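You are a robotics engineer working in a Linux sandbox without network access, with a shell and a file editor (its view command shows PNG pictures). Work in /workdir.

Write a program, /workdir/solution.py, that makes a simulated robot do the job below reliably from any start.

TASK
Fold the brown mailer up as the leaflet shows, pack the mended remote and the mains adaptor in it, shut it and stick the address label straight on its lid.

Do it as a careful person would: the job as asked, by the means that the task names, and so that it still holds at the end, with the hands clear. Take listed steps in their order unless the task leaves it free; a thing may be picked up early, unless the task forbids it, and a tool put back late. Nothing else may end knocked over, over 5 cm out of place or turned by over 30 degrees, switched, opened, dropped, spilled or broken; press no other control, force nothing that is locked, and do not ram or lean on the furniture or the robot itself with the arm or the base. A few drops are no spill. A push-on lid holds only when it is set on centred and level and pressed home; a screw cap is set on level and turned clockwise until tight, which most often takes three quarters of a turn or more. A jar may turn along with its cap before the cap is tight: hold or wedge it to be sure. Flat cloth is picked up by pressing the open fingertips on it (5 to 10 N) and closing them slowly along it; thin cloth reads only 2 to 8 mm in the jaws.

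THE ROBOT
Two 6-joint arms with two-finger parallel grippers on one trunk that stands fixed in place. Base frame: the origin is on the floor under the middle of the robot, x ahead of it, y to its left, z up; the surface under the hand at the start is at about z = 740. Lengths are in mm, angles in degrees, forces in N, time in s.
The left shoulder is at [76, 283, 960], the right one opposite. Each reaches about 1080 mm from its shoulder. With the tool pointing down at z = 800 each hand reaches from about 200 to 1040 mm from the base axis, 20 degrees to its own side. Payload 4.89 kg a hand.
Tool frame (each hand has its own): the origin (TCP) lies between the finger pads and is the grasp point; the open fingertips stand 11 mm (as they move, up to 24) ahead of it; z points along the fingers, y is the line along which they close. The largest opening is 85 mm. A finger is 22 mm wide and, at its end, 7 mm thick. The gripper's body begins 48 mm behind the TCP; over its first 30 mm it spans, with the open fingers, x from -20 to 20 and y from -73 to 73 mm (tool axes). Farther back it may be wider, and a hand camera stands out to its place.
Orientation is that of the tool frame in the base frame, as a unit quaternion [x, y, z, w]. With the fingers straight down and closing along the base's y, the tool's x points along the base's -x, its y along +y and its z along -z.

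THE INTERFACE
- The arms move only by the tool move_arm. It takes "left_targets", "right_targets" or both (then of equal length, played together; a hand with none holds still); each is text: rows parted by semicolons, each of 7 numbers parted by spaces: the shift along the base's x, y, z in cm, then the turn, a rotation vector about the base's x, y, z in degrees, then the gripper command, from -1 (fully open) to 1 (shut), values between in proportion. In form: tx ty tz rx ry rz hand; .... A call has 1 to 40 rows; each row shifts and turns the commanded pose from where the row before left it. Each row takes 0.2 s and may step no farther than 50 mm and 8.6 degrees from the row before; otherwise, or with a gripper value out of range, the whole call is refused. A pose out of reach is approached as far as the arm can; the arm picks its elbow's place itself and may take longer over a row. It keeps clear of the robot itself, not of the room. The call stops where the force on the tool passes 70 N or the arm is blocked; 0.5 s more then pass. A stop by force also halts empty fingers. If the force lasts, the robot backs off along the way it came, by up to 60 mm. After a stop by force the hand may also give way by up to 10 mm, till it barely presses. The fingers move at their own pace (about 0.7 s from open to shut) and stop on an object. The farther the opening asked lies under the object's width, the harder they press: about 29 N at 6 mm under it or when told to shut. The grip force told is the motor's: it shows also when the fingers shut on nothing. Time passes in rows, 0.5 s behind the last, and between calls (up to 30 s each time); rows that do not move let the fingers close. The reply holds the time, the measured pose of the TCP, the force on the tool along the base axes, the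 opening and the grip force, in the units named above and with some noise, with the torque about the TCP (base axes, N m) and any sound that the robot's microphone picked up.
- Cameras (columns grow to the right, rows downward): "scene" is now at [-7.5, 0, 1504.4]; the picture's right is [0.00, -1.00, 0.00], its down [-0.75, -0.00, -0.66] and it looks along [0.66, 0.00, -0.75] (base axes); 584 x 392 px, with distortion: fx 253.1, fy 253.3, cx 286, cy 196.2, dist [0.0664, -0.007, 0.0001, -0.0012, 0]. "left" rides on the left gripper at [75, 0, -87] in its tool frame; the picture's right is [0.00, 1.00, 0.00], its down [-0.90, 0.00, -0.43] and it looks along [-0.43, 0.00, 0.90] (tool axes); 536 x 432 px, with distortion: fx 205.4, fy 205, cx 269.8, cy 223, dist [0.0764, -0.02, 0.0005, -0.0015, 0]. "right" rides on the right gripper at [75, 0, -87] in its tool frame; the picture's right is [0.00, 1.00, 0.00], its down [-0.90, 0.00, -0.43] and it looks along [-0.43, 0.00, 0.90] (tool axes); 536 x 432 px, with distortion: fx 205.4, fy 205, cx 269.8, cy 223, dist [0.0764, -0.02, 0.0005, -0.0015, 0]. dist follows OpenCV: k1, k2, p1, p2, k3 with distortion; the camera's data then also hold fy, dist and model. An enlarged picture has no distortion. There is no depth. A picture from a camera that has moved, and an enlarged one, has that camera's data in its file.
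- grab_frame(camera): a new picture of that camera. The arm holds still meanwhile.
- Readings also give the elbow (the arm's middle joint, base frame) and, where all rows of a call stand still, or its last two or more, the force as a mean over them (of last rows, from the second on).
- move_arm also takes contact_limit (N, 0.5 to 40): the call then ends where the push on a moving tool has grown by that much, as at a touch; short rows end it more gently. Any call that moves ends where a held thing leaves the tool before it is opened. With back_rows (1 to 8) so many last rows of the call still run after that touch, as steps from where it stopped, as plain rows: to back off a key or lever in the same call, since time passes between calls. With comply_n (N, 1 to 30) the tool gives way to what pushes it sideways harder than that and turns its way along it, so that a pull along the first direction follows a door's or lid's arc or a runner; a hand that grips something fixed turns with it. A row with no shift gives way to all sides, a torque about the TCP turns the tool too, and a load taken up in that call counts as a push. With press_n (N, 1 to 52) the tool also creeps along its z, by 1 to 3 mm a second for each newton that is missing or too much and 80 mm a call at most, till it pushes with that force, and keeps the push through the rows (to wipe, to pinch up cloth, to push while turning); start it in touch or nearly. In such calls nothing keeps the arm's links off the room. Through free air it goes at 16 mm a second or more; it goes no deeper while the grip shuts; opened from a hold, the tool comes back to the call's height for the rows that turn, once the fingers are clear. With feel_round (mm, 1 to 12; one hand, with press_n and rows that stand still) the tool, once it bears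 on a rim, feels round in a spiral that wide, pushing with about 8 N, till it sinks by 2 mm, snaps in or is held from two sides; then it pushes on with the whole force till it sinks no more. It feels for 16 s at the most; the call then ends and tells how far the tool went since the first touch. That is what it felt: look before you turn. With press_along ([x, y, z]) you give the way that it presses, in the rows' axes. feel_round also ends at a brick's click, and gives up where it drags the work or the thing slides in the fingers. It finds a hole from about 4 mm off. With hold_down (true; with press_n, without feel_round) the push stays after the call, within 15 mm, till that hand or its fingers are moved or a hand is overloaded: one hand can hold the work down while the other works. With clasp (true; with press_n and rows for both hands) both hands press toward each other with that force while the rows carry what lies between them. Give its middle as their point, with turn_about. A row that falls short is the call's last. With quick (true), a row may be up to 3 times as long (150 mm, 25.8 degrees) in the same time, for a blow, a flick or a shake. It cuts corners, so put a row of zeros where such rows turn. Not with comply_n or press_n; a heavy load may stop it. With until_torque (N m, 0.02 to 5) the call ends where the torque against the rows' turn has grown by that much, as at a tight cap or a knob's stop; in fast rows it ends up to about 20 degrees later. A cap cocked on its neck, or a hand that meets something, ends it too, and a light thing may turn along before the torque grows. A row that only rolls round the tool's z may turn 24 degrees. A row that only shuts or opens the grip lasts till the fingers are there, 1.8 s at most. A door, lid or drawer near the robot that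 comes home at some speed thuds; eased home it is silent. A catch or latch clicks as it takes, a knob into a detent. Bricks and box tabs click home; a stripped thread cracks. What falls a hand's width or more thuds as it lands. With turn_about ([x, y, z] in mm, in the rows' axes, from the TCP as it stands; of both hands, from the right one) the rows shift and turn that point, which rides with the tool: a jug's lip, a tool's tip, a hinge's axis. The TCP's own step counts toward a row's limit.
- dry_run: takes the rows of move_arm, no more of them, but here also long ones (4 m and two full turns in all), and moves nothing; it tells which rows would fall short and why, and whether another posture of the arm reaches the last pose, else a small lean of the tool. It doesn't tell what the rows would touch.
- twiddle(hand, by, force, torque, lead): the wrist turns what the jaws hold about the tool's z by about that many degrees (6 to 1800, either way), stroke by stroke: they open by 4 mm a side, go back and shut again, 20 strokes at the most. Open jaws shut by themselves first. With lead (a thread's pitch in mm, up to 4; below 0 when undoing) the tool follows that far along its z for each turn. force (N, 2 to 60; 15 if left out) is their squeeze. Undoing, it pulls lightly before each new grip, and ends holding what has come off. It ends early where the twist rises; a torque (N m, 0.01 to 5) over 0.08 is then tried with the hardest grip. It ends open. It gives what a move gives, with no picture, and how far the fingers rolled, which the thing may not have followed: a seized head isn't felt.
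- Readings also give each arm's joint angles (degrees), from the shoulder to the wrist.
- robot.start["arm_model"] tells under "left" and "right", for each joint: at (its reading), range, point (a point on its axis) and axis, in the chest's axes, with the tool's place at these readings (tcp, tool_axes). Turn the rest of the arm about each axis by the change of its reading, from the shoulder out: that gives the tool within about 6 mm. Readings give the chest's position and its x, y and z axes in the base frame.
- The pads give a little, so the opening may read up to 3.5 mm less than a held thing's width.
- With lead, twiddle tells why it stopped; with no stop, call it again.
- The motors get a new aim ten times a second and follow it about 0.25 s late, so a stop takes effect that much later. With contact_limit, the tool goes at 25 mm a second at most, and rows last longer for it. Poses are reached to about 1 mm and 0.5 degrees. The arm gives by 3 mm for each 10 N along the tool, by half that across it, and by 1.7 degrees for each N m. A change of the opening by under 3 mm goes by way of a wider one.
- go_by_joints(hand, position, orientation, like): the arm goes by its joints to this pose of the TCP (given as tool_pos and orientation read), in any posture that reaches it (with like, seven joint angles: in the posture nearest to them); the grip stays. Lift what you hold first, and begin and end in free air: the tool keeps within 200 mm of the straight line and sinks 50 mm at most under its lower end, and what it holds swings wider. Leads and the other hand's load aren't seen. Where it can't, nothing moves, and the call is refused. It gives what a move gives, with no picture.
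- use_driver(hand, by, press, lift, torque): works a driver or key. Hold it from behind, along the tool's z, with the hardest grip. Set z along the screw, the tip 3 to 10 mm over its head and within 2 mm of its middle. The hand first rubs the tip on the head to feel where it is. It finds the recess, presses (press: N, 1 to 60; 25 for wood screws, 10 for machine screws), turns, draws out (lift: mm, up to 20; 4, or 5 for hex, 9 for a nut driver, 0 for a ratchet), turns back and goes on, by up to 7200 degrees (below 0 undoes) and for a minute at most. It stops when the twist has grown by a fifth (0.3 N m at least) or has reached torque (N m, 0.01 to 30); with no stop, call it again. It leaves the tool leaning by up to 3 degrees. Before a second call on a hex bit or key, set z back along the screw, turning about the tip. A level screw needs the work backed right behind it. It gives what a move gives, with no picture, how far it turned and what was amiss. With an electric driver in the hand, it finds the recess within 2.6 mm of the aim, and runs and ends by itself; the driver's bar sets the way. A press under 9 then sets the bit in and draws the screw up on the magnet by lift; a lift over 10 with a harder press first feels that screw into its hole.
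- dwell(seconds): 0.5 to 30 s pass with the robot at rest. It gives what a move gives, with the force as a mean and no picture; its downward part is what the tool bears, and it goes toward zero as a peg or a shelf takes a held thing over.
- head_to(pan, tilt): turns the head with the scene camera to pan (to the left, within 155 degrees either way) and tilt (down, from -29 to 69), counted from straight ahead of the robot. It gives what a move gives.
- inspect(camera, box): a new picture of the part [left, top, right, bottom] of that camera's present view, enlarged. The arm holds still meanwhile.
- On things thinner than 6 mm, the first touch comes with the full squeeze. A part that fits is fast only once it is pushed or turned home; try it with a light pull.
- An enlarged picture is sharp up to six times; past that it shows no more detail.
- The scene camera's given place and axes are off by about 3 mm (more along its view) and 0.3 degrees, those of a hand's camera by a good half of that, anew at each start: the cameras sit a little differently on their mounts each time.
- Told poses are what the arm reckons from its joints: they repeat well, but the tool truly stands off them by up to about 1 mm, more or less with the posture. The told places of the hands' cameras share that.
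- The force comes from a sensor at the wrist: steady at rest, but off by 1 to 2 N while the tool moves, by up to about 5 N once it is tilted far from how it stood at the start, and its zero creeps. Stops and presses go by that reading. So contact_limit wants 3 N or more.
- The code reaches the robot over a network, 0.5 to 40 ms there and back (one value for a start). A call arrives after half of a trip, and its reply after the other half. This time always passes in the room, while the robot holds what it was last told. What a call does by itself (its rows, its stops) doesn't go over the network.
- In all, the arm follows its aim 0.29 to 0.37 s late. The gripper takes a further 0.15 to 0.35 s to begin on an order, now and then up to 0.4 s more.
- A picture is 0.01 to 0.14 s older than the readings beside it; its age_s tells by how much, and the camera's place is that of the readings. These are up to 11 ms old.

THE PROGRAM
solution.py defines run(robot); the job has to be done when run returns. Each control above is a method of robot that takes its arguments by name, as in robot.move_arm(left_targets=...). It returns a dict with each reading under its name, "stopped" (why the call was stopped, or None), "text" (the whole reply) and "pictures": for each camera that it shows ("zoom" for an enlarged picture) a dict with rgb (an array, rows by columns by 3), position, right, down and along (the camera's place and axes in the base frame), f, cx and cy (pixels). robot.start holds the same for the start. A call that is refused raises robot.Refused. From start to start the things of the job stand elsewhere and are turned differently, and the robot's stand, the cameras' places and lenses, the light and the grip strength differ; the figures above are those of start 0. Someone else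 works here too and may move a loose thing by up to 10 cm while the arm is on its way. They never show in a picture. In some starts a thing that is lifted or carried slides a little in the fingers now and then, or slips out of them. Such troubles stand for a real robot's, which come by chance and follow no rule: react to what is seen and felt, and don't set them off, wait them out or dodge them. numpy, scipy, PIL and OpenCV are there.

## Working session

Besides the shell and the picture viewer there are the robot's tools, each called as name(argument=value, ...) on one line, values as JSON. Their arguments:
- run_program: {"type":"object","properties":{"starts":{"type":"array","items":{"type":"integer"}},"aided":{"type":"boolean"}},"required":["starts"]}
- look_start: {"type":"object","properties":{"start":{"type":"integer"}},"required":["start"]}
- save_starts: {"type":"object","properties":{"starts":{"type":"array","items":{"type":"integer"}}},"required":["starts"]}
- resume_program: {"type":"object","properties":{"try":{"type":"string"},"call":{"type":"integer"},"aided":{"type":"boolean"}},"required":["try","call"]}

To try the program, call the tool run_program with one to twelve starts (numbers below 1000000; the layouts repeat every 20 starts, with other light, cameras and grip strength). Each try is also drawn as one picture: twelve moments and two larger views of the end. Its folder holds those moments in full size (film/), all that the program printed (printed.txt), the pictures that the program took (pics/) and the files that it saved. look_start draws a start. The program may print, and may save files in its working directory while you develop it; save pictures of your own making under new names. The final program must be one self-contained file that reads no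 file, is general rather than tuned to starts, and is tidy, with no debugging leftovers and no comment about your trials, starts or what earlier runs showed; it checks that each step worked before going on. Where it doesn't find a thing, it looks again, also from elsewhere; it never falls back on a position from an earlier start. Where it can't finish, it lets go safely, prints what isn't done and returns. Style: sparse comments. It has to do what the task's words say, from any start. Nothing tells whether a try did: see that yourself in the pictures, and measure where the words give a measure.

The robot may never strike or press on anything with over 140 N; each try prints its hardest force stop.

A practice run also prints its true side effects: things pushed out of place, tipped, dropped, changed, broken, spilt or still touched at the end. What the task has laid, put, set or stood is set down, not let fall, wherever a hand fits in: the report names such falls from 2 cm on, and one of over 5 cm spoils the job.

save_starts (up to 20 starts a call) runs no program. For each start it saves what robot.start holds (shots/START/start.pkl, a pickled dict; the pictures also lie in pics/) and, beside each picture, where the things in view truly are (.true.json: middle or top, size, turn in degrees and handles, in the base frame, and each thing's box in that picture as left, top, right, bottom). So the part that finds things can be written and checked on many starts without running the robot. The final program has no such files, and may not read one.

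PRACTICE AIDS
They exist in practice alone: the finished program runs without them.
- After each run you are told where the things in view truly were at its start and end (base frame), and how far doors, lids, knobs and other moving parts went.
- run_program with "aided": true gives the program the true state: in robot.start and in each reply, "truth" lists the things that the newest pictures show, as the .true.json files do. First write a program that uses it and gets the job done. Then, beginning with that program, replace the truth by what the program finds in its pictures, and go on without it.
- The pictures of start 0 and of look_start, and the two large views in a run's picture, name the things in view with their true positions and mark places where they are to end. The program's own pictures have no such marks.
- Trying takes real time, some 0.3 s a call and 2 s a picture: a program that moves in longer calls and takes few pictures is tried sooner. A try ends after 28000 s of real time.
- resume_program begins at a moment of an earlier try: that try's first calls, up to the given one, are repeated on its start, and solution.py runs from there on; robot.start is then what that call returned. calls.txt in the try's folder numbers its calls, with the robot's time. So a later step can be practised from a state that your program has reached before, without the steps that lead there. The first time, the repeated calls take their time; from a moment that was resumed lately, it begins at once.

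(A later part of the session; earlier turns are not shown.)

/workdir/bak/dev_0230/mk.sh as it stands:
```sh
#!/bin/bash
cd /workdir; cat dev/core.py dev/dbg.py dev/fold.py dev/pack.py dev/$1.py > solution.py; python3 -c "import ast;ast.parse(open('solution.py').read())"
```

```bash
cd /workdir/dev; cat job.py
```

```text
PACKING = {'remote': (27, 17, 3), 'adaptor': (-19, -4, 9)}
LID_TOP, LABEL_PLACE = 66.5, (20, 2)


class Job(Worker):
    def begin(self, work, ready, pin, newtons, brace=(0, 0)):
        """One hand pins the mailer down while the other waits over its first pose."""
        keep = HAND[-SIDE[work]]
        self.travel({work: self.box.carry(ready), keep: self.box.carry(pin)})
        self.fix()
        self.arms.settle(work, self.over(self.box.carry(ready), 90 + ready.p[2] / 2))
        self.hold(keep, self.box.carry(pin), newtons, brace)
        self.fix([work])

    def watch(self, hand, off, height):
        """A pose from which a hand sees the box from its own side."""
        return self.lookout(hand, Frame(*self.box.o, self.site.table.yaw).moved(SIDE[hand] * off, 0), height)

    def confirm(self, angles):
        """Looks whether the creases stay bent."""
        self.angles.update(angles)
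        self.overview()

    def lift_edge(self, hand, R, hinge, outward, length, thrust):
        """Breaks a crease by pushing on the panel's edge and raising it by friction."""
        arms, box = self.arms, self.box
        hinge, outward = vec(*hinge, 1.5), vec(*outward, 0)
        inward = -box.R @ outward
        corner = dict(x=-11.0 * np.sign(R[:, 0] @ outward), y=-4.3 * np.sign(round(R[2, 1], 2)))

        def at(radius, angle, off=0.0):
            p = hinge + outward * (radius * cos(angle) + off * sin(angle)) + UP * (radius * sin(angle) - off * cos(angle))
            return box.pose(p, R, 0.0, **corner)

        arms.settle(hand, at(length + 8, 0, -6), 10)
        if arms.touch(hand, at(length + 8, 0, 7)):
            hinge[2] += arms.pose(hand).p[2] - at(length, 0, 1.5).p[2]
        radius, sink = length - thrust * GIVE * 0.6, 2.5
        arms.move({hand: at(length + 7, 0, 0.5)})
        zero = arms.force(hand)
        for _ in range(6):
            arms.move({hand: at(radius, 0, sink)}, 3)
            force = (zero - arms.force(hand)) @ inward
            high = arms.pose(hand).p[2] - at(length, 0, 1.5).p[2]
            if high > 0.7:
                sink += high
                arms.move({hand: [at(radius + force / 3 + 1, 0, sink - high)] * 2})
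            elif force > thrust - 2:
                break
            radius -= max(0.0, thrust - force) * GIVE * 1.1
        self.follow()
        shift = (arms.pose(hand).p - at(length, 0).p) @ box.R @ outward
        if abs(shift) > 9:
            raise Slip('the finger did not meet the edge')
        radius = length + (arms.aim[hand].p - arms.pose(hand).p) @ box.R @ outward
        box.o -= inward * shift
        arms.move({hand: [at(radius, a, sink) for a in range(3, 43, 3)]})
        if (zero - arms.force(hand)) @ inward < thrust / 4:
            raise Slip('the finger lost the edge')
        arms.move({hand: [at(length + 2, 42), at(length + 6, 20, 3), at(length + 6, 0, -3)]}, 10)
        self.follow()

    def beneath(self, R, hinge, outward, length, angle):
        """The pose in which the side of the finger bears a raised panel's edge."""
        hinge, outward = vec(*hinge, 1.5), vec(*outward, 0)
        slope = R[:, 2] @ outward / R[2, 2]
        edge = hinge + (outward * cos(angle) + UP * sin(angle)) * length + outward * 1.5 * sin(angle)
        depth = min(edge[2] - 5 - 22 * abs(slope), np.interp(angle, (20, 70), (20, 12)))
        return self.box.pose(edge - (UP + outward * slope) * depth, R, 0.0, x=-11.0 * np.sign(R[:, 0] @ outward))

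    def fold_over(self, hand, R, hinge, outward, length, to):
        """Pushes a raised panel over and keeps it there till the crease has set."""
        arms, box = self.arms, self.box
        root, out = vec(*hinge, 1.5), vec(*outward, 0)

        def under(angle):
            return self.beneath(R, hinge, outward, length, angle)

        def upon(angle):
            normal = out * sin(angle) - UP * cos(angle)
            stand = 1.5 + 11 * abs(normal @ R[:, 0]) + 4.3 * abs(normal @ R[:, 1])
            return box.pose(root + (out * cos(angle) + UP * sin(angle)) * (length - 19) + normal * stand, R)

        arms.move({hand: under(15).shifted(box.R @ out * 8)}, 15)
        sweep = [under(a) for a in range(15, 76, 6)] + [upon(a) for a in np.linspace(90, to, 8)]
        arms.move({hand: sweep}, 10)
        arms.wait(6)
        arms.move({hand: sweep[:9:-1] + [under(0.6 * to - 15)]}, 15)
        self.follow()

    def crease_wing(self, side):
        hand, R = HAND[side], attitude(-2 * side, 0, CAMERA[side])
        wing = (89.3 * side, 192), (side, 0), 55.7
        pin = HERE.pose((-25 * side, 192, 3), attitude(-20 * side, 0, CAMERA[-side]), x=11)
        self.begin(hand, HERE.pose((164 * side, 192, 0), R), pin, 26, (4 * side, 0))
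        self.lift_edge(hand, R, *wing, 11)
        self.fold_over(hand, attitude(8 * side, 0, CAMERA[side]), *wing, 160)
        self.confirm({('wing', side): 92})

    def crease_flap(self):
        R, flap = attitude(-22, -2, 90), ((0, 238.5), (0, 1), 58)
        self.begin('left', HERE.pose((0, 315, 0), R), stance(0, 145, 3, 22, 0, 90), 34, (0, 8))
        self.lift_edge('left', R, *flap, 16)
        self.fold_over('left', R, *flap, 93)
        self.confirm({'flap': 53})

    def raise_back(self):
        """Leads the back wall by the lid's wing, with the lid bent back out of the way."""
        arms = self.arms

        def on_wing(wall, lid, gap=0.0, frame=None):
            joint = vec(89.3, 59 + 65 * cos(wall), 1.5 + 65 * sin(wall))
            return (frame or self.box).pose(joint + turn(x=lid) @ vec(0, 62, 4 + tip_reach(0) - tip_reach(gap)), attitude(0, -lid, 90), gap)

        self.begin('right', on_wing(0, 0, 40, HERE), HERE.pose((-25, -25, 3), attitude(-15, -25, 90), x=11), 34)
        arms.settle('right', on_wing(0, 0, 40), 10)
        self.pinch('right', 'wing')
        turns = vec((0, 0), (0, 50), (0, 2), (55, 55), (40, 20), (45, 0), (60, 0), (90, 15), (120, 30), (140, 40), (155, 47))
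        for a, b in zip(turns, turns[1:]):
            arms.move({'right': [on_wing(*x) for x in np.linspace(a, b, 7)[1:]]}, 10)
        arms.wait(7)
        arms.move({'right': [on_wing(*x) for x in np.linspace(turns[-1], (90, 25), 11)[1:]]}, 10)
        self.let_go('right', 40, 60)
        self.follow()
        self.confirm({'back': 80, 'lid': -57, ('ear', -1, 1): -18, ('ear', 1, 1): -18})

    def raise_front(self):
        R = attitude(-15, 2, 90)
        self.begin('left', HERE.pose((22, -143, 0), R), HERE.pose((48, 20, 3), attitude(22, 0, 180), x=11), 38, (0, -9))
        self.lift_edge('left', R, (22, -59), (0, -1), 65, 15)
        self.fold_over('left', attitude(-20, -12, 90), (-35, -59), (0, -1), 65, 149)
        self.confirm({'front': 85, ('ear', -1, -1): -10, ('ear', 1, -1): -10})

    def fold_ear(self, side, end):
        arms, hand = self.arms, HAND[side]
        up, inner = vec(0, end * cos(85), sin(85)), vec(0, -end * sin(85), cos(85))

        def on_ear(angle, gap=0.0, height=34.0):
            along = vec(side * cos(angle), 0, 0) + inner * sin(angle)
            p = vec(97.4 * side, 59 * end, 1.5) + along * 45 + up * (height + tip_reach(0) - tip_reach(gap))
            return self.box.pose(p, attitude(0, 5 * end, 90 + side * end * (90 - angle)), gap)

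        self.travel({hand: on_ear(-8, 55)}, 85 if end < 0 else 110)
        arms.settle(hand, on_ear(-8, 55), 10)
        self.pinch(hand, 'ear')
        arms.move({hand: [on_ear(a) for a in np.linspace(-8, 150, 28)]}, 12)
        arms.wait(6)
        arms.move({hand: [on_ear(a) for a in np.linspace(150, 88, 9)]})
        if arms.gap(hand) < 1.5:
            raise Slip('the ear slipped out of the fingers')
        arms.grip(hand, 24)
        arms.move({hand: on_ear(88, 24, 85)})
        self.follow()
        self.angles['ear', side, end] = 88

    def raise_side(self, side):
        """Breaks the side wall's three creases and curls it up against the ears."""
        arms, hand = self.arms, HAND[side]
        R, panel = attitude(-2 * side, 0, CAMERA[side]), ((169 * side, 0), (side, 0), 66)

        def behind(u, w):
            return self.box.pose((u * side, 0, w), attitude(20 * side, 0, CAMERA[side]), x=-11)

        self.travel({hand: self.box.pose((254 * side, 0, 0), R)}, 85)
        self.lift_edge(hand, R, *panel, 9)
        sweep = [self.beneath(attitude(4 * side, 0, CAMERA[side]), *panel, a) for a in range(12, 55, 6)]
        arms.move({hand: sweep[0].shifted(self.box.R @ vec(8 * side, 0, 0))}, 15)
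        arc = [behind(*p) for p in ((195, 52), (186, 64), (176, 82), (150, 97), (115, 106), (82, 105), (66, 92), (62, 78))]
        arms.move({hand: sweep + arc}, 10)
        self.angles.update({('wall', side): 40, ('top', side): 12, ('inner', side): 30})
        arms.move({hand: [behind(75, 105), behind(120, 110), behind(205, 90)]}, 20)
        self.follow()

    def lock_side(self, side):
        """Gathers the wall between the fingers, then presses and rolls the palm on it till its tabs click."""
        arms, box, hand = self.arms, self.box, HAND[side]

        def astride(u, w, gap, out, ahead=0.0):
            return box.pose((u * side, ahead * 0.57, w), attitude(out * side, -ahead, 90), gap, y=-side * gap / 2)

        def rolled(angle, depth):
            Q = turn(*box.R @ vec(0, -angle * side, 0))
            return Pose(top + Q @ (start.p - top) - box.R @ vec(min(angle, 6) / 3 * side, 0, depth), Q @ start.R, start.gap)

        arms.move({hand: astride(200, 58, 52, 45)})
        gather = ((140, 58, 52, 45), (113, 52, 52, 42), (103.5, 56, 50, 20), (103, 56, 46, 0), (103, 46, 42, 0), (103, 40, 34, 0, 15),
                  (103, 36, 27, 0, 30), (103, 32, 21, 0, 42), (103, 27, 17, 0, 42))
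        arms.move({hand: [astride(*p) for p in gather]}, 8)
        zero, start, top = arms.force(hand), arms.aim[hand], box.at((96 * side, 0, 69))
        depth, arms.clicks = 5.0, 0
        for angle, newtons in [(0, 20), (3, 32), (6, 40), (6, 40)] + [(a, 40) for a in range(8, 25, 2)]:
            arms.move({hand: [rolled(angle, depth)] * 4})
            depth += min(8.0, (newtons - (arms.force(hand) - zero)[2]) * GIVE)
            if arms.clicks >= 2:
                break
        arms.move({hand: [rolled(angle - 2, depth)] * 6 + [rolled(4, depth)]})
        arms.wait(6)
        arms.move({hand: [astride(103, 30, 17, 0, 42), astride(107, 45, 22, 0, 42), astride(107, 85, 22, 0, 30)]}, 12)
        self.follow()
        if not arms.clicks:
            raise Slip('the tabs did not click')

    def fold_side(self, side):
        pin = HERE.pose((-40 * side, 0, 3), attitude(-22 * side, 0, CAMERA[-side]), x=11)
        self.begin(HAND[side], stance(170 * side, -60, 100, 0, 0, CAMERA[side]), pin, 26)
        for end in (-1, 1):
            if self.angles['ear', side, end] < 45:
                self.fold_ear(side, end)
        if ('wall', side) not in self.angles:
            self.raise_side(side)
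        self.lock_side(side)
        self.confirm({(part, side): 90 for part in ('wall', 'top', 'inner')} | {'front': 87, 'back': 85, 'lid': -60})

    def pack(self, name):
        v, lean, floor = PACKING[name]

        def inside(grip):
            return self.box.carry(grip.pose(attitude(0, -lean, CAMERA[SIDE[grip.hand]]), (0, v, floor + grip.width / 2 * sin(lean))))

        def merit(grip):
            return min(self.grasps(grip, [self.site.items[name]])[0][0], self.site.room(grip.hand, inside(grip))[1], 15)

        grip = max(self.grips(name), key=merit)
        if not self.load:
            self.pick(grip)
        other = HAND[-SIDE[grip.hand]]
        self.travel({grip.hand: inside(grip).opened(0), other: self.watch(other, 260, 300)})
        self.check_load()
        self.fix()
        self.set_down(inside(grip), 9)
        del self.site.items[name]
        self.overview()

    def raise_lid(self):
        arms = self.arms

        def on_wing(lid, gap=0.0, frame=None):
            return (frame or self.box).pose(vec(89.3, 64.7, 66.3) + turn(x=lid) @ vec(0, 68, 24), attitude(0, 45 - lid, 90), gap)

        self.begin('right', on_wing(25, 40, HERE), stance(-107, -10, 67, -15, 0, 0), 12)
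        if self.angles['lid'] < -30:
            arms.settle('right', on_wing(25, 40), 10)
            self.pinch('right', 'wing')
            arms.move({'right': [on_wing(a) for a in np.linspace(25, 102, 16)] + [on_wing(102)] * 3 + [on_wing(90)]}, 10)
            self.angles['lid'] = -2
            self.let_go('right', 30, 60)

    def shut_lid(self):
        """With the lid and its tuck flap between the fingers, guides the flap in behind the front wall."""
        arms = self.arms

        def astride(angle, radius, gap, ahead):
            p = vec(25, 64.7, 66.3) + turn(x=angle) @ vec(0, radius, -1.5)
            return self.box.pose(p, attitude(0, -ahead, 180), gap, y=-gap / 2)

        self.raise_lid()
        stops = vec((68, 98, 85, -15), (100, 98, 85, -15), (125, 98, 85, -5), (145, 98, 85, 0), (145, 98, 50, 0), (145, 85, 49, 0), (145, 72, 48, 0),
                    (152, 72, 48, 7), (160, 72, 48, 15), (162, 72, 48, -5), (170, 72, 48, -15), (180, 72, 48, -15), (184, 72, 48, -15), (187, 72, 48, -15))
        self.travel({'right': astride(*stops[0])})
        arms.settle('right', astride(*stops[0]), 10)
        for a, b in zip(stops, stops[1:]):
            arms.move({'right': [astride(*x) for x in np.linspace(a, b, 6)]}, 10)
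        arms.wait(7)
        arms.move({'right': arms.aim['right'].shifted(UP * 60)}, 10)
        self.confirm({'back': 90, 'front': 88, 'lid': 90, 'flap': 90})

    def on_label(self, label, height, corner, twist, radius, angle, tilt=None, gap=0.0, finger=0):
        """A pose on the label's loose front strip, which hinges 15 mm before its middle."""
        R = attitude(0, (angle if tilt is None else tilt) - 90, twist)
        p = corner, -15.3 - radius * cos(angle), height + radius * sin(angle)
        return label.pose(p, R, gap, y=finger * np.sign(R[2, 1]) * gap / 2)

    def peel_label(self):
        """Lifts a corner of the label and draws it off. Returns which corner is held, and how."""
        arms, site = self.arms, self.site
        self.travel(self.alone('right', self.lookout('right', site.label.moved(0, -20), 190)), 190)
        fit = Fit(self.look(['right']), site.label, [LABEL], [0], BRIGHT, (7, 4, 3))
        if not fit.share() > 0.7:
            site.label = find_label(self.look_over(site.label.o, 260, 330), site.table) or site.label
            raise Slip('the label is not where it was')
        label = site.label = fit.frame

        def room(corner, twist, top):
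            poses = [self.on_label(label, 75.2, corner, twist, *p) for p in ((60, 35), (20, 35), (20, top), (110, top))]
            poses += [self.on_label(self.box.moved(*LABEL_PLACE), LID_TOP + up, corner, twist, 20, 35) for up in (0, 110)]
            return min(site.room('right', stack(poses), False)[1].min(), 20) + top / 10

        corner, twist, top = max(itertools.product((-33, 33), (0, 180), (90, 82, 75)), key=lambda way: room(*way))
        at = lambda *args: self.on_label(label, 75.2, corner, twist, *args)
        self.travel({'right': at(45, -12, 35, 22, -1)}, 130)
        for pose in (at(45, -12, 35, 22, -1), at(21, -18, 35, 22, -1), at(20, 35, 35, 22)):
            arms.settle('right', pose, 5)
        arms.grip('right', 0)
        arms.move({'right': [at(20, a) for a in np.linspace(35, top, 12)]}, 4)
        if arms.move({'right': at(20, top).shifted(UP * 100)}, 3, contact_limit=9):
            arms.move({'right': at(20, top)}, 3)
            raise Slip('the label would not come off')
        return corner, twist

    def stick_label(self):
        arms = self.arms
        corner, twist = self.peel_label()

        def arc(angle):
            return self.box.moved(*LABEL_PLACE).pose((corner, 46 - 78.5 * cos(angle), LID_TOP + 78.5 * sin(angle)), attitude(0, -55, twist))

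        self.travel({'right': arc(52), 'left': self.watch('left', 230, 260)}, 190)
        self.fix(['left'])
        at = lambda *args: self.on_label(self.box.moved(*LABEL_PLACE), LID_TOP, corner, twist, *args)
        arms.move({'right': arc(52)}, 15)
        arms.move({'right': [arc(a) for a in (44, 35, 25, 15)] + [at(20, 35)]}, 3)
        arms.move({'right': [at(20, 35, 35, 10, -1)] * 4})
        self.let_go('right', 10, 45)
        self.look(['left'])

    def press_label(self):
        arms, label = self.arms, self.box.moved(*LABEL_PLACE)
        R = attitude(0, 0, 90)
        self.travel(self.alone('right', label.pose((0, 0, LID_TOP), R)), 120)
        for v, u in itertools.product((31, 0, -31), (-31, 0, 31)):
            above = label.pose((u, v, LID_TOP + (8 if v >= 0 else 25)), R)
            arms.move({'right': [self.over(arms.aim['right'], above.p[2] - 24 - TABLE_Z), above]}, 15)
            arms.touch('right', label.pose((u, v, LID_TOP - 8), R), 7)
            arms.wait(0.5)
        self.overview()

    def steps(self):
        return [(0, 'crease the right wing', self.crease_wing, 1), (0, 'crease the left wing', self.crease_wing, -1),
                (1, 'crease the tuck flap', self.crease_flap), (2, 'raise the back wall', self.raise_back),
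                (3, 'raise the front wall', self.raise_front), (4, 'lock the right side', self.fold_side, 1),
                (5, 'lock the left side', self.fold_side, -1), (6, 'pack the remote', self.pack, 'remote'),
                (6, 'pack the adaptor', self.pack, 'adaptor'), (6, 'shut the lid', self.shut_lid),
                (6, 'stick the label on', self.stick_label), (6, 'press the label down', self.press_label)]

    def attempt(self, stage, what, step, *args):
        for _ in range(4):
            try:
                if not self.load or stage < 6:
                    self.make_room(stage)
                return step(*args)
            except Slip as slip:
                print('Trying again to %s: %s.' % (what, slip))
                self.withdraw()
                self.overview()
        raise Trouble('it did not work in four tries')


def run(robot):
    job = Job(robot)
    steps = job.steps()
    try:
        job.survey()
        while steps:
            job.attempt(*steps[0])
            steps.pop(0)
    except (Trouble, Slip, robot.Refused) as trouble:
        print('Stopped: %s. Not done: %s.' % (trouble, ', '.join(step[1] for step in steps)))
        job.withdraw()
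```

```bash
cd /workdir/dev; cat see.py find.py
```

```text
TABLE_Z, TABLE_DEPTH = 740.0, 560.0
BRIGHT, WARM, YELLOW = np.eye(3)
CARD = BRIGHT + 4 * YELLOW


class View:
    """A picture as maps of brightness, warmth and yellowness; NaN where the arms are in the way."""

    def __init__(self, picture, arms, camera='scene', mount=np.zeros(6)):
        self.told = vec(*picture['position']), vec(picture['right'], picture['down'], picture['along'])
        self.camera = camera
        self.remount(mount)
        self.focal = vec(picture['f'], picture.get('fy', picture['f']))
        self.middle = vec(picture['cx'], picture['cy'])
        self.lens = vec(*picture.get('dist', (0, 0, 0, 0, 0)))
        r, g, b = np.log(picture['rgb'].astype(np.float32) + 4).transpose(2, 0, 1)
        self.maps = np.dstack([g, cv2.GaussianBlur(r - b, (0, 0), 0.7), cv2.GaussianBlur(2 * g - r - b, (0, 0), 0.9)])
        flat = (np.dstack(np.meshgrid(*map(np.arange, g.shape[::-1]))) - self.middle) / self.focal
        flat = cv2.undistortPoints(flat.reshape(-1, 1, 2), np.eye(3), self.lens).reshape(flat.shape)
        rays = np.dstack([flat, np.ones(g.shape)]) @ self.axes
        rays /= np.linalg.norm(rays, axis=-1, keepdims=True)
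        for *centre, radius in arms:
            off = centre - self.eye
            if off @ off > 70 ** 2:
                self.maps[rays @ off > math.sqrt(max(0, off @ off - (radius * 1.1 + 6) ** 2))] = np.nan

    def remount(self, mount):
        """Corrects the told place by a shift and a turn in the camera's own axes."""
        eye, axes = self.told
        self.mount, self.eye, self.axes = mount, eye + mount[:3] @ axes, turn(*mount[3:]).T @ axes

    def pixels(self, points):
        d = (points - self.eye) @ self.axes.T
        flat = d[..., :2] / np.maximum(d[..., 2:], 1.0)
        x, y = np.moveaxis(flat * np.minimum(1, 1.75 / (np.linalg.norm(flat, axis=-1, keepdims=True) + 1e-9)), -1, 0)
        k1, k2, p1, p2, k3 = self.lens
        r = x * x + y * y
        s = 1 + r * (k1 + r * (k2 + r * k3))
        return np.stack([x * s + 2 * p1 * x * y + p2 * (r + 2 * x * x),
                         y * s + 2 * p2 * x * y + p1 * (r + 2 * y * y)], -1) * self.focal + self.middle

    def sample(self, pixels):
        return cv2.remap(self.maps, pixels.astype(np.float32), None, cv2.INTER_LINEAR, borderValue=(np.nan,) * 3)

    def read(self, points):
        """The maps at a 2D array of points."""
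        return self.sample(self.pixels(points))

    def onto(self, points, z):
        """Where the lines of sight through the points meet a level plane."""
        rays = points - self.eye
        return self.eye + rays * ((z - self.eye[2]) / np.minimum(rays[..., 2:], -1.0))


class Chart:
    """A grid of square cells on the table."""

    def __init__(self, frame, low, high, cell):
        self.frame, self.low, self.cell = frame, vec(*low), cell
        self.u, self.v = np.meshgrid(np.arange(low[0], high[0], cell), np.arange(low[1], high[1], cell))

    def points(self, height=0.0):
        return self.frame.at(np.dstack([self.u, self.v, self.u * 0 + height]))

    def cells(self, points):
        return (self.frame.local(points)[..., :2] - self.low) / self.cell

    def fill(self, polygons, grow=0.0):
        mask = np.zeros(self.u.shape, np.uint8)
        for polygon in polygons:
            cv2.fillPoly(mask, [np.round(self.cells(polygon) * 16).astype(np.int32)], 1, shift=4)
        return self.distance(mask) <= grow if grow else mask > 0

    def distance(self, mask):
        return cv2.distanceTransform((mask == 0).astype(np.uint8), cv2.DIST_L2, 5) * self.cell

    def pick(self, grid, points):
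        at = np.round(self.cells(points)).astype(int)
        return grid[np.clip(at[..., 1], 0, grid.shape[0] - 1), np.clip(at[..., 0], 0, grid.shape[1] - 1)]


def find_table(views):
    """The table's front left corner, from the corner that its warm wood makes with the cold wall behind it."""
    chart = Chart(Frame(550, 0, TABLE_Z, 0), (-900, -900), (900, 900), 4.0)
    warmth = [view.read(chart.points()) @ WARM for view in views]
    middle = (chart.u.shape[0] - 1) / 2

    def best(yaw):
        spin = cv2.getRotationMatrix2D((middle, middle), yaw, 1)
        score = 0
        for w in warmth:
            w = cv2.warpAffine(w, spin, w.shape, borderValue=np.nan)
            back, end = (np.clip(np.nan_to_num(np.roll(w, k, axis) - np.roll(w, -k, axis)) - 0.3, 0, None) for k, axis in ((3, 0), (-3, 1)))
            score = score + np.sqrt(np.maximum(cv2.blur(back, (110, 1), anchor=(0, 0)) * cv2.blur(end, (1, 60), anchor=(0, 59)), 0))
        _, top, _, at = cv2.minMaxLoc(score)
        return top, yaw, (vec(*at) - middle) * chart.cell

    rough = max(map(best, np.arange(-180.0, 0.0, 2.0)), key=lambda found: found[0])[1]
    score, yaw, corner = max(map(best, rough + np.arange(-2, 2.1, 0.5)), key=lambda found: found[0])
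    if score < 0.08:
        return None
    return Frame(*Frame(*chart.frame.o - (2, 2, 0), yaw).at((corner[0], corner[1] - TABLE_DEPTH, 0))[:2], TABLE_Z, yaw)


def rectangle(width, length, height=0.0, v=0.0):
    return vec((-1, -1, 0), (1, -1, 0), (1, 1, 0), (-1, 1, 0)) * (width / 2, length / 2, 0) + (0, v, height)


def block(width, length, height, v=0.0):
    foot, top = rectangle(width, length, 0, v), rectangle(width, length, height, v)
    return [vec(foot[k - 1], foot[k], top[k], top[k - 1]) for k in range(4)] + [top]


def beads(polygon, step):
    """Points along a polygon's sides, the way each side runs, and its number."""
    found = []
    for k, (a, b) in enumerate(zip(polygon, np.roll(polygon, -1, 0))):
        n = max(1, round(np.linalg.norm(b - a) / step))
        found += [(a + (b - a) * (i + 0.5) / n, unit(b - a), k) for i in range(n)]
    return [np.array(column) for column in zip(*found)]


def search(views, chart, feature, points, normals, groups, yaws):
    """The place on the chart where the feature falls off across an outline, in its weakest group of points too."""
    slopes = []
    for view in views:
        slope = np.dstack(np.gradient(view.read(chart.points(points[:, 2].mean())) @ feature)[::-1])
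        slopes.append(slope / np.sqrt(dot(slope, slope) + 0.08 ** 2))
    slope = np.nansum(slopes, 0) / np.maximum(np.isfinite(slopes).sum(0), 1)
    slope = cv2.GaussianBlur(slope.astype(np.float32), (0, 0), 1.0)
    half = int(np.linalg.norm(points[:, :2], axis=1).max() / chart.cell) + 2
    best = -np.inf, None
    for yaw in yaws:
        cells = np.round(points @ turn(z=-yaw) / chart.cell).astype(int) + half
        scores = []
        for group in np.unique(groups):
            kernel, mine = np.zeros((2 * half + 1, 2 * half + 1, 2), np.float32), groups == group
            np.add.at(kernel, (cells[mine, 1], cells[mine, 0]), -(normals[mine] @ turn(z=-yaw))[:, :2] / mine.sum())
            scores.append(sum(cv2.filter2D(slope[..., k], -1, kernel[..., k], borderType=cv2.BORDER_CONSTANT) for k in (0, 1)))
        _, score, _, (i, j) = cv2.minMaxLoc(0.7 * np.min(scores, 0) + 0.3 * np.mean(scores, 0))
        if score > best[0]:
            best = score, Frame(*chart.frame.at((chart.u[j, i], chart.v[j, i], 0)), chart.frame.yaw + yaw)
    return best


def rim(view, frame, faces, chosen):
    """Points on the visible edges of the chosen faces, their outward direction in the picture, and the face of each."""
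    painted = np.full(2 * np.array(view.maps.shape[:2]), len(faces), np.uint8)
    lows = vec(*[face[:, 2].min() for face in faces], -np.inf)
    for k in sorted(range(len(faces)), key=lambda k: (k in chosen and lows[k] > 10, faces[k][:, 2].max())):
        outline = np.vstack([np.linspace(a, b, 5) for a, b in zip(faces[k], np.roll(faces[k], -1, 0))])
        cv2.fillPoly(painted, [np.round(view.pixels(frame.at(outline)) * 32).astype(np.int32)], k, shift=4)
    found = []
    for k in chosen:
        points, along, _ = beads(faces[k], 6.0)
        at = view.pixels(frame.at(points))
        along = view.pixels(frame.at(points + along)) - at
        normals = along[:, ::-1] * (1, -1) / np.sqrt(dot(along, along) + 1e-9)
        normals *= np.sign(dot(normals, at - view.pixels(frame.at(faces[k].mean(0)))))
        inner, outer = (cv2.remap(painted, ((at + normals * d) * 2)[None].astype(np.float32), None, cv2.INTER_NEAREST, borderValue=len(faces))[0]
                        for d in (-1.2, 3.0))
        keep = np.isin(inner, chosen) & ~np.isin(outer, chosen) & (lows[outer] < lows[k] - 30)
        found.append((points[keep], normals[keep], np.full(keep.sum(), k)))
    return [np.concatenate(column) for column in zip(*found)]


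def edges(view, points, normals, feature, reach):
    """For the points in sight: how many mm off the feature's steepest fall lies, and how that depends on the point."""
    at = view.pixels(points)
    change = np.hstack([dot(view.pixels(points + move) - at, normals) for move in np.eye(3)])
    scale = np.hypot(change[:, 0], change[:, 1]) + 1e-9
    step = np.clip(reach * scale / 8, 0.3, None)
    ticks = np.arange(-12, 13)
    profile = view.sample(at[:, None] + normals[:, None] * (step[:, None] * ticks)[..., None]) @ feature
    fall = profile[:, :-6] - profile[:, 6:] + 2 * (profile[:, 2:-4] - profile[:, 4:-2])
    seen = np.isfinite(fall).all(1) & (scale > 0.1)
    fall = np.nan_to_num(fall)
    top = np.argmax(fall[:, 1:-1] * (1 - 0.4 * (ticks[4:-4] / 8) ** 2), 1) + 1
    a, b, c = (fall[np.arange(len(top)), top + k] for k in (-1, 0, 1))
    off = (top - 9 + np.clip((c - a) / (2 * (2 * b - a - c) + 1e-6), -0.5, 0.5)) * step / scale
    return seen, off, change / scale[:, None], b, scale


class Fit:
    """Shifts and turns a frame till the edges of the chosen faces lie on edges in the pictures.
    With learn, the cameras' mounts are fitted too."""

    def __init__(self, views, frame, faces, chosen, feature, reaches=(12, 7, 4, 3), learn=False):
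        self.frame, self.found, self.faces = frame, np.zeros(0, bool), np.zeros(0, int)
        for reach in reaches:
            rows = [row for view in views for row in self.measure(view, faces, chosen, feature, reach, learn)]
            if not rows:
                break
            off, change, steep, scale, self.faces = (np.concatenate(column) for column in zip(*rows))
            mounts = [next((v.mount for v in views if v.camera == hand), np.zeros(6)) * learn for hand in HANDS]
            prior = np.diag(vec(0.3, 0.3, 0.3, 3, *2 * [0.2, 0.2, 0.2, 20, 20, 20]))
            trust = np.clip(steep / 0.25 - 0.4, 0, 1) * np.minimum(scale, 1.0) ** 2
            move = np.zeros(16)
            for width in reach * vec(1, 0.6, 0.4, 0.3, 0.3):
                weighted = change.T * trust / (1 + ((off - change @ move) / width) ** 2) ** 2
                move = np.linalg.solve(weighted @ change + prior, weighted @ off - prior @ vec(0, 0, 0, 0, *mounts[0], *mounts[1]))
            self.frame = Frame(*self.frame.o + (move[0], move[1], 0), self.frame.yaw + math.degrees(move[2] / 100))
            self.found = (steep > 0.15) & (np.abs(off - change @ move) < 1.5 + 1 / scale)
            for view in views if learn else ():
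                view.remount(view.mount + move[4:].reshape(2, 6)[HANDS.index(view.camera)])

    def measure(self, view, faces, chosen, feature, reach, learn):
        points, normals, names = rim(view, self.frame, faces, chosen)
        if len(points):
            points = self.frame.at(points)
            seen, off, slope, steep, scale = edges(view, points, normals, feature, reach)
            camera = -np.hstack([slope @ view.axes.T, np.radians(np.cross(points - view.eye, slope) @ view.axes.T)]) * learn
            change = np.hstack([slope[:, :2], np.cross(points - self.frame.o, slope)[:, 2:] / 100, 1 / scale[:, None],
                                *(camera * (view.camera == hand) for hand in HANDS)])
            yield off[seen], change[seen], steep[seen], scale[seen], names[seen]

    def share(self, faces=None, least=12):
        """How much of the edges in sight was found; NaN where too little is in sight."""
        found = self.found if faces is None else self.found[np.isin(self.faces, faces)]
        return found.mean() if len(found) >= least else np.nan


PANELS = {'base': (None, None, rectangle(201.8, 118)[:, :2]),
          'front': ('base', (0, -1, 59), vec((-97.5, -59), (-97.5, -124), (97.5, -124), (97.5, -59))),
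          'back': ('base', (0, 1, 59), vec((-97.5, 59), (97.5, 59), (97.5, 124), (-97.5, 124))),
          'lid': ('back', (0, 1, 124), rectangle(178.6, 114.5, v=181.25)[:, :2]),
          'flap': ('lid', (0, 1, 238.5), vec((-85, 238.5), (85, 238.5), (85, 275), (78.5, 290), (63, 296.5), (-63, 296.5), (-78.5, 290), (-85, 275)))}
for s in (-1, 1):
    PANELS['wing', s] = 'lid', (s, 0, 89.3), vec((89.3, 126), (100, 128), (110, 133), (125, 146), (145, 174), (145, 211), (89.3, 231)) * (s, 1)
    PANELS['wall', s] = 'base', (s, 0, 100.9), vec((100.9, -60.3), (165.8, -60.3), (165.8, 60.3), (100.9, 60.3)) * (s, 1)
    PANELS['top', s] = ('wall', s), (s, 0, 165.8), vec((164.3, -59), (174.1, -59), (174.1, 59), (164.3, 59)) * (s, 1)
    PANELS['inner', s] = ('top', s), (s, 0, 172.6), vec((172.6, -56), (236, -53), (236, 53), (172.6, 56)) * (s, 1)
    for e in (-1, 1):
        PANELS['ear', s, e] = ('front', 'back')[e > 0], (s, 0, 97.4), vec((97.4, 62), (148, 62), (151.7, 66), (151.7, 106), (126.5, 120), (97.4, 122)) * (s, e)
NAMES = list(PANELS)


def mailer_faces(angles):
    """The upper sides of the mailer's panels, with its creases bent by these angles."""
    faces = []
    for name, (_, _, outline) in PANELS.items():
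        face = np.column_stack([outline, np.zeros(len(outline))])
        while name != 'base':
            parent, (u, v, far), _ = PANELS[name]
            out = vec(u, v, 0)
            face = (face - out * far) @ turn(*np.cross(out, UP) * angles.get(name, 0)).T + out * far
            name = parent
        faces.append(face + UP * 3)
    return faces


def find_mailer(views, table, angles, last):
    """Looks for the mailer's outline as the first view would show it at its last place."""
    chart = Chart(HERE, (-400, -400), (400, 400), 2.0)
    card = chart.fill([last.local(views[0].onto(last.at(face), TABLE_Z)) for face in mailer_faces(angles)], 2)
    card = cv2.GaussianBlur(cv2.erode(np.float32(card), np.ones((3, 3))), (0, 0), 1.5)
    j, i = max(cv2.findContours(np.uint8(card > 0.5), cv2.RETR_EXTERNAL, cv2.CHAIN_APPROX_NONE)[0], key=len)[::3, 0].T[::-1]
    normals = -np.column_stack([*(slope[j, i] for slope in np.gradient(card)[::-1]), 0 * i])
    points = np.column_stack([chart.u[j, i], chart.v[j, i], 0 * i])
    yaws = last.yaw - table.yaw + np.arange(-45, 46, 2.5) if angles else np.arange(0, 360, 2.5)
    return search(views, Chart(table, (-120, -120), (900, 620), 5.0), CARD, points, normals / np.sqrt(dot(normals, normals)), 0 * i, yaws)


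def find_block(views, table, size, feature, period=180):
    points, along, sides = beads(rectangle(*size), 4.0)
    inner = (np.abs(points[:, :2]) < vec(*size[:2]) / 2 - 6).any(1)
    chart = Chart(table, (-20, -60), (900, TABLE_DEPTH + 10), 4.0)
    return search(views, chart, feature, points[inner], np.cross(along, UP)[inner], sides[inner], np.arange(0, period, 4.0))


def is_sure(name, angles):
    """Whether a panel's place is known well enough to fit: it lies flat, or a locked side holds it."""
    locked = [angles.get(('wall', s)) == 90 for s in (-1, 1)]
    if all(locked) and (name in ('front', 'back') or name == 'lid' and angles['lid'] == 90):
        return True
    while name != 'base':
        if angles.get(name, 0) and not (name[0] in ('wall', 'top', 'inner') and locked[name[1] > 0]):
            return False
        name = PANELS[name][0]
    return True


def fit_item(views, guess, name):
    return Fit(views, guess, block(*ITEMS[name]), range(5), -WARM, (10, 7, 5, 4, 3))


def find_label(views, table):
    """The white square, turned so that its feeder lies behind it."""
    _, square = find_block(views, table, (92, 92, LABEL[0, 2]), BRIGHT, 90)
    behind = Chart(HERE, (-50, 55), (51, 91), 5.0).points(LABEL[0, 2])

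    def warmth(place):
        values = vec(*[view.read(place.at(behind)) @ WARM for view in views])
        return np.nanmean(values) if np.isfinite(values).any() else np.inf

    fit = Fit(views, min((square.moved(0, 0, a) for a in (0, 90, 180, 270)), key=warmth), [LABEL], [0], BRIGHT, (6, 4, 3))
    return fit.frame if fit.share() > 0.75 else None
```

```bash
cd /workdir/dev; cat plan.py dbg.py mk.sh
```

```text
ITEMS = {'remote': (42, 152, 16), 'adaptor': (43, 83, 23)}
LABEL, FEEDER = rectangle(92, 92, 75.2), (120, 118, 75, 36.7)
CAMERA = {-1: 0.0, 0: 90.0, 1: 180.0}


def stance(u, v, w, lean_u, lean_v, twist, gap=0.0):
    return HERE.pose((u, v, w), attitude(lean_u, lean_v, twist), gap)


def hull(points):
    corners = cv2.convexHull(np.vstack(points)[:, :2].astype(np.float32))[:, 0]
    return np.column_stack([corners, np.zeros(len(corners))])


class Stage:
    """A part of the job: the creases that it leaves bent, where it needs table under it, and the hands' outermost poses."""

    def __init__(self, name, angles, spots, pins, works, sides=(1,)):
        self.name, self.angles = name, angles
        self.spots = vec(*[(u * s, v, 0) for u, v in spots for s in sides], *rectangle(230, 160))
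        flip = lambda s, u, v, w, lean_u, lean_v, twist, gap=0: stance(u * s, v, w, lean_u * s, lean_v, 90 + (twist - 90) * s, gap)
        self.pairs = [{HAND[-s]: flip(s, *pin), HAND[s]: flip(s, *work)} for s in sides for pin in pins for work in works]


def side_stage(s):
    works = [(142, -62, 35, 0, -5, -8, 55), (142, 62, 35, 0, 5, 188, 55), (58, -40, 35, 0, -5, 150), (58, 40, 35, 0, 5, 30),
             (254, 0, 0, -2, 0, 180), (195, 0, 52, 20, 0, 180), (218, 0, 40, 45, 0, 90, 52), (110, 24, 27, 0, -42, 90, 17),
             (110, 24, 20, -16, -42, 90, 17)]
    angles = {('ear', s, -1): 88, ('ear', s, 1): 88, ('wall', s): 90, ('top', s): 90, ('inner', s): 90}
    return Stage(HAND[s] + ' side', angles, [(258, 0)], [(-30, 0, 7, -22, 0, 0)], works, (s,))


STAGES = [Stage('wings', {('wing', -1): 92, ('wing', 1): 92}, [(168, 192)], [(-15, 192, 7, -20, 0, 0)],
                [(164, 192, 0, -2, 0, 180), (150, 192, 0, 8, 0, 180)], (-1, 1)),
          Stage('tuck flap', {'flap': 53}, [(0, 319)], [(0, 315, 0, -22, -2, 90)], [(0, 145, 3, 22, 0, 90)]),
          Stage('back wall', {'back': 82, 'lid': -57}, [(0, 240)], [(-25, -15, 7, -15, -25, 90)],
                [(89, 186, 5, 0, 0, 90, 40), (89, 161, 52, 0, -50, 90), (89, 129, 108, 0, -55, 90), (89, 39, 77, 0, -47, 90)]),
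          Stage('front wall', {'front': 85}, [(0, -75)], [(22, -143, 0, -15, 2, 90), (-35, -20, 20, -20, -12, 90)], [(38, 20, 7, 22, 0, 180)]),
          side_stage(1), side_stage(-1),
          Stage('lid', {'back': 90, 'front': 88, 'lid': 90, 'flap': 90}, [], [(-107, -10, 67, -15, 0, 0)],
                [(89, 116, 130, 0, 20, 90, 40), (89, 0, 160, 0, -57, 90), (25, 60, 180, 0, 15, 180, 85), (25, 0, 70, 0, 15, 180, 48),
                 (-13, -30, 78, 0, -55, 0), (-13, -5, 128, 0, -55, 0)])]


def angles_before(number):
    return {name: angle for stage in STAGES[:number] for name, angle in stage.angles.items()}


def footprint(number, spots=True):
    return hull(mailer_faces(angles_before(number)) + [STAGES[number].spots] * spots)


class Site:
    """The table, what stands on it, and what room that leaves."""

    def __init__(self, table):
        self.table, self.label, self.items = table, None, {}
        self.chart = Chart(table, (-300, -300), (1100, 640), 4.0)
        self.top = (self.chart.u > 4) & (self.chart.v > 4) & (self.chart.v < TABLE_DEPTH - 8)
        self.inside = self.chart.distance(~self.top)
        self.tall = self.clutter = np.full(self.top.shape, 999.0)

    def map(self, views):
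        """Charts what is neither wood, card nor a known thing. Large things count as tall."""
        known = [frame.at(face) for name, frame in self.items.items() for face in block(*ITEMS[name])]
        known += [self.label.at(face) for face in block(*FEEDER) + [LABEL]]
        cold = np.zeros(self.top.shape, np.uint8)
        for view in views:
            warmth = view.read(self.chart.points()) @ WARM
            hidden = self.chart.fill([view.onto(face, TABLE_Z) for face in known], 18)
            cold |= (warmth < np.nanmedian(warmth[self.top]) - 0.25) & ~hidden & (self.inside > 16)
        cold = cv2.morphologyEx(cold, cv2.MORPH_OPEN, np.ones((2, 2)))
        cv2.drawContours(cold, cv2.findContours(cold, cv2.RETR_EXTERNAL, cv2.CHAIN_APPROX_SIMPLE)[0], -1, 1, -1)
        large = cv2.morphologyEx(cold, cv2.MORPH_OPEN, np.ones((21, 21)))
        self.tall = np.minimum(self.chart.distance(np.maximum.accumulate(cold & (self.chart.distance(large) < 25))), 999)
        self.clutter = np.minimum(self.chart.distance(cold), self.tall)

    def to_feeder(self, points):
        if self.label is None:
            return np.full(points.shape[:-1], 999.0)
        return np.linalg.norm(np.maximum(np.abs(self.label.local(points) - (0, 25, 0)) - (60, 71, 76), 0), axis=-1)

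    def room(self, hand, pose, feeder=True):
        """The arm's shape, and the least room that it has to its limits, to the robot and to the fixed things."""
        shape, room = balls(hand, pose)
        centres, radius = shape[..., :-6, :3], shape[..., :-6, 3]
        x, y, z = np.moveaxis(centres, -1, 0)
        _, deep, high = np.moveaxis(self.table.local(centres), -1, 0)
        gaps = [np.hypot(np.maximum(x - 145, 0), np.maximum(z - 910, 0)), np.hypot(x + 20, y) - 80,
                TABLE_DEPTH + np.where(high + radius > 270, -15, 18) - deep, np.where(np.arange(x.shape[-1]) > 5, high, 999),
                np.hypot(self.chart.pick(self.tall, centres), np.maximum(high - 285, 0))] + [self.to_feeder(centres)] * feeder
        return shape, np.minimum(room, (np.min(gaps, 0) - radius).min(-1))

    def room_both(self, poses):
        """The hands themselves are left out of the room between the arms: their poses see to that."""
        (a, left), (b, right) = (self.room(hand, poses[hand]) for hand in HANDS)
        return np.min([left, right, spacing(a[..., 15:, :], b), spacing(a, b[..., 15:, :])], 0)

    def room_flat(self, outline):
        """The room between a flat outline and the fixed things."""
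        wall = TABLE_DEPTH + 18 - self.table.local(outline)[..., 1]
        return np.min([wall, self.chart.pick(self.clutter, outline), self.to_feeder(outline)], 0).min(-1)

    def margins(self, number, places):
        """How well each of the places suits a stage, in mm of room."""
        origins, turns = np.array([place.o for place in places]), np.array([place.R for place in places])
        put = lambda points: origins[:, None] + points @ turns.transpose(0, 2, 1)
        along, deep, _ = np.moveaxis(self.table.local(put(STAGES[number].spots)), -1, 0)
        least = np.minimum(np.min([along, deep, TABLE_DEPTH - deep], 0).min(-1) + 15, self.room_flat(put(beads(footprint(number, False), 20)[0])) - 4)
        for pair in STAGES[number].pairs:
            good = least > -10
            poses = {h: Pose(origins[good] + turns[good] @ p.p, turns[good] @ p.R, p.gap) for h, p in pair.items()}
            least[good] = np.min([least[good], self.room_both(poses), *(self.room(h, p.shifted(UP * 70))[1] + 8 for h, p in poses.items())], 0)
        return least

    def crowding(self, number, places):
        """For each place, how many of the items lie in the mailer's way."""
        outline = footprint(number)[:, :2].astype(np.float32)
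        rims = [frame.at(beads(rectangle(*ITEMS[name][:2]), 30)[0]) for name, frame in self.items.items()]
        return vec(*[sum(any(cv2.pointPolygonTest(outline, p, True) > -6 for p in place.local(points)[:, :2]) for points in rims) for place in places])

    def way(self, number, start, goal):
        """Places from start to goal, with the shift ahead of the turn or behind it if the fixed things call for that."""
        swing, shares = wrap(goal.yaw - start.yaw), np.linspace(0, 1, 3 + int(start.offset(goal, 300) / 25))
        ways = [[Frame(*start.o + (goal.o - start.o) * min(1, t * max(1, lead)), start.yaw + swing * min(1, t * max(1, 1 / lead))) for t in shares]
                for lead in (1, 2, 0.5, 5, 0.2)]
        outline = beads(footprint(number, False), 20)[0]
        return max(ways, key=lambda places: min(15, *(self.room_flat(place.at(outline)) for place in places[1:])))

    def chain(self, number, start):
        """Places for the stages from this one on, as few as will do: a list of (stages, way there)."""
        places = [self.table.moved(*p) for p in itertools.product(range(140, 480, 20), range(80, 400, 15), range(-60, 61, 10))]
        margins = np.array([self.margins(k, places) for k in range(number, len(STAGES))])
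        chain = []
        while len(margins):
            least = np.minimum.accumulate(margins)
            count = max(1, int((least.max(1) >= 13).sum()))
            score = np.minimum(least[count - 1], 35) - 0.03 * vec(*[start.offset(place) for place in places]) + 10 * (least[count - 1] >= 13)
            best = np.argsort(-score)[:30]
            goal = places[best[np.argmax(score[best] - 4 * self.crowding(number, [places[k] for k in best]))]]
            chain.append((range(number, number + count), self.way(number, start, goal)))
            number, start, margins = number + count, goal, margins[count:]
        return chain

    def swept(self, chain):
        moving = [place.at(footprint(stages[0], False)) for stages, places in chain for place in places]
        return self.chart.fill(moving + [places[-1].at(footprint(number)) for stages, places in chain for number in stages])

    def lies_in(self, name, zone):
        return self.chart.pick(self.chart.distance(zone), self.items[name].at(beads(rectangle(*ITEMS[name][:2]), 10)[0])).min() < 8

    def spots(self, name, zone):
        """Free places for an item and the fingers beside it, the best first."""
        others = self.chart.fill([frame.at(rectangle(*ITEMS[other][:2])) for other, frame in self.items.items() if other != name], 22)
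        free = np.min([self.chart.distance(zone | others), self.inside + 8, self.clutter, self.to_feeder(self.chart.points()) - 15], 0)
        outline = np.vstack([beads(rectangle(*ITEMS[name][:2]), 20)[0], rectangle(66, 22)])
        places = [self.table.moved(*p) for p in itertools.product(range(30, 800, 15), range(30, 530, 15), range(0, 180, 15))]
        room = self.chart.pick(free, np.array([place.at(outline) for place in places])).min(1)
        score = np.minimum(room, 32) - 0.015 * vec(*[self.items[name].offset(place, 40, 180) for place in places])
        return [places[k] for k in np.argsort(-score) if room[k] > 10]


import pickle,sys,time,traceback
np.set_printoptions(precision=1,suppress=True,linewidth=200)
SHORT={'right':'R','left':'L','front':'f','back':'b','ear':'E','wall':'W','inner':'i','outer':'o','top':'t','lid':'Lid','wing':'w','tuck':'T','flap':''}
TRUTH={};ANG={};SEEN={};FULL={'remote':'mended remote','adaptor':'mains adaptor','label':'address label','box':'brown mailer'};REC=[];DEV=[None]
def out(s,f='log.txt'):
    s=re.sub(r' +',' ',s).replace('[ ','[').replace(' ]',']');open(f,'a').write(s+'\n')
    if f=='log.txt': out('** '+s,'detail.txt')
def where(k=3):
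    f=sys._getframe();names=[]
    while f and f.f_code.co_name!='run': names.append(f.f_code.co_name);f=f.f_back
    return '/'.join([n for n in names[::-1] if n not in('attempt','g','where','move','_play','confirm','begin','look','look_over','wait','fit_mailer','<listcomp>','fit_item','__init__','note')][-k:])
def thing(n):
    t=TRUTH.get(FULL[n]);return t and Frame(*t['centre'][:2],740.,t['yaw'])
def err(f,n,per=360):
    t=thing(n);return '%s%+.1f'%(f.local(t.o)[:2],wrap(t.yaw-f.yaw,per)) if t and f else '-'
class Spy:
    def __init__(s,r):
        s.r=r;s.start=r.start;s.Refused=r.Refused;s.n=0;s.see(r.start);s.t=0
    def see(s,r):
        for t in r.get('truth') or []:
            was=TRUTH.get(t['name'])
            if was and t['name'] in FULL.values() and np.linalg.norm(vec(*was['centre'])-t['centre'])>9 and 'drag' not in where(9) and not(DEV[0] and DEV[0].load) and not(t['name'].startswith('addr') and 'stick' in where(9)):
                out('  JUMP #%d %s %s %s->%s yaw %s->%s'%(s.n,where(),t['name'],was['centre'],t['centre'],was['yaw'],t['yaw']))
            TRUTH[t['name']]=t
            if 'now' in t and t['name'].startswith('brown'): ANG[''.join(SHORT[w] for w in t['name'].split()[2:])]=t['now']
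    def __getattr__(s,k):
        f=getattr(s.r,k)
        def g(**kw):
            r=f(**kw);s.n+=1;s.see(r);job=DEV[0]
            if 'time_s' not in r: return r
            s.t=r['time_s'];o='#%d t%.0f %s'%(s.n,s.t,where())
            b=job.box or HERE
            for h in HANDS:
                if h+'_targets' in kw or job.holder and job.holder[0]==h:
                    R=Rotation.from_quat(r[h+'_orientation']).as_matrix();gap=min(85,r[h+'_finger_gap'])
                    o+=' %s%s F%s g%.1f'%(h[0],b.local(r[h+'_tool_pos']+R[:,2]*tip_reach(gap)),np.round(vec(*r[h+'_wrist_force'])@b.R).astype(int),gap)
            if thing('box'): o+=' box'+err(b,'box')
            for q,v in sorted(ANG.items()):
                if abs(v-SEEN.get(q,0))>1.4: o+=' %s=%.0f'%(q,v);SEEN[q]=v
            if job.load and FULL[job.load.name] in TRUTH:
                h=job.load.hand;R=Rotation.from_quat(r[h+'_orientation']).as_matrix();t=TRUTH[FULL[job.load.name]]
                o+=' load%s tilt%s'%((vec(*t['centre'])-r[h+'_tool_pos'])@R,t['tilt'])
            if 'label' in where(9) and FULL['label'] in TRUTH:
                t=TRUTH[FULL['label']];o+=' lab%s%+.0f/%s z%s'%(b.local(t['centre']),wrap(t['yaw']-b.yaw),t['tilt'],t['foot_top_z'])
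            if r.get('stopped'): o+=' STOP '+r['stopped'][11:70]
            out(o+' '+r.get('heard',''),'detail.txt')
            if r.get('stopped') and 'left the tool' not in r['stopped'] and 'touch' not in where(): out('  !STOP #%d %s %s'%(s.n,where(),r['stopped'][:110]))
            if 'thud' in r.get('heard',''): out('  !HEARD #%d %s %s'%(s.n,where(),r['heard']))
            for q in r:
                if 'short' in q or 'reach' in q: out('  !#%d %s %s: %s'%(s.n,where(),q[:50],str(r[q])[:100]))
            return r
        return g
SUBST=True
class Dev(Job):
    def look(s,hands=HANDS):
        views=super().look(hands);n=s.robot.n
        REC.append(dict(where=where(9),pics=[(n-len(hands)+1+k,h) for k,h in enumerate(hands)],shapes=s.arms.shapes(),mounts=dict(s.mounts),angles=dict(s.angles),
            box=s.box and (*s.box.o,s.box.yaw),table=(*s.site.table.o,s.site.table.yaw),truth=dict(TRUTH),ang=dict(ANG),
            tools={h:(s.arms.pose(h).p,s.arms.pose(h).R,s.arms.gap(h)) for h in HANDS},load=s.load and vars(s.load)))
        pickle.dump(REC,open('rec.pkl','wb'));return views
    def fit_mailer(s,views,guess,**k):
        fit=super().fit_mailer(views,guess,**k);o='%s #%d t%.0f %s>%s %.2f/%d'%(where(2),s.robot.n,s.robot.t,err(guess,'box'),err(fit.frame,'box'),fit.share(),len(fit.found));t=thing('box')
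        if SUBST and t and s.box and guess.offset(t,100)<14 and (fit.frame.offset(t,100)>5 or fit.share()<.76):
            o+=' SUBST';fit.frame=t;fit.found=np.ones(99,bool)
        out(o,'log.txt' if 'SUBST' in o or not fit.share()>.8 or not t or fit.frame.offset(t,100)>4 or not s.box else 'detail.txt');return fit
    def survey(s):
        super().survey();site=s.site
        out('survey %s mounts %s %s'%(' '.join(n[0]+err(f,n,360 if n=='label' else 180) for n,f in [*site.items.items(),('label',site.label)]),s.mounts['left'],s.mounts['right']))
    def attempt(s,stage,what,*a):
        super().attempt(stage,what,*a)
        now={k:round(v) for k,v in ANG.items()};ch=' '.join('%s=%d'%(k,v) for k,v in now.items() if abs(v-s.last.get(k,0))>4);s.last=now
        out('== %s #%d t%.0f %s'%(what,s.robot.n,s.robot.t,ch))
        if stage==6 and thing('box'): out('   '+' '.join('%s%s%+.0f/%s'%(n[0],thing('box').local(TRUTH[FULL[n]]['centre']),wrap(thing(n).yaw-thing('box').yaw),TRUTH[FULL[n]]['tilt']) for n in('remote','adaptor','label') if thing(n)))
    last={}
    def drag(s,places):
        was=s.box;super().drag(places);out('drag #%d by %s%+.0f left %s%+.1f'%(s.robot.n,was.local(places[-1].o)[:2],wrap(places[-1].yaw-was.yaw),places[-1].local(s.box.o)[:2],wrap(s.box.yaw-places[-1].yaw)))
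    def park(s,name,zone):
        super().park(name,zone);out('parked #%d %s %s'%(s.robot.n,name,err(s.site.items[name],name,180)))
_fit_item=fit_item
def fit_item(views,guess,name):
    fit=_fit_item(views,guess,name);out('  %s %s %s %.2f/%d'%(where(1),name,err(fit.frame,name,180),fit.share(),len(fit.found)),'log.txt' if not fit.share()>.7 else 'detail.txt');return fit
def print(*a): out('PRINT #%d '%DEV[0].robot.n+' '.join(map(str,a)))
_run=run;_Job=Job
def Job(robot):
    DEV[0]=Dev(Spy(robot));return DEV[0]
def run(robot):
    try: _run(robot)
    except Exception: out(traceback.format_exc()[-900:])
#!/bin/bash
# usage: mk.sh [extra files]   (dbg for the logging wrapper)
cd /workdir/dev; cat core.py see.py find.py plan.py work.py job.py $(for f in "$@"; do echo $f.py; done) > ../solution.py; python3 -c "import ast;ast.parse(open('../solution.py').read())"; wc -l ../solution.py
```

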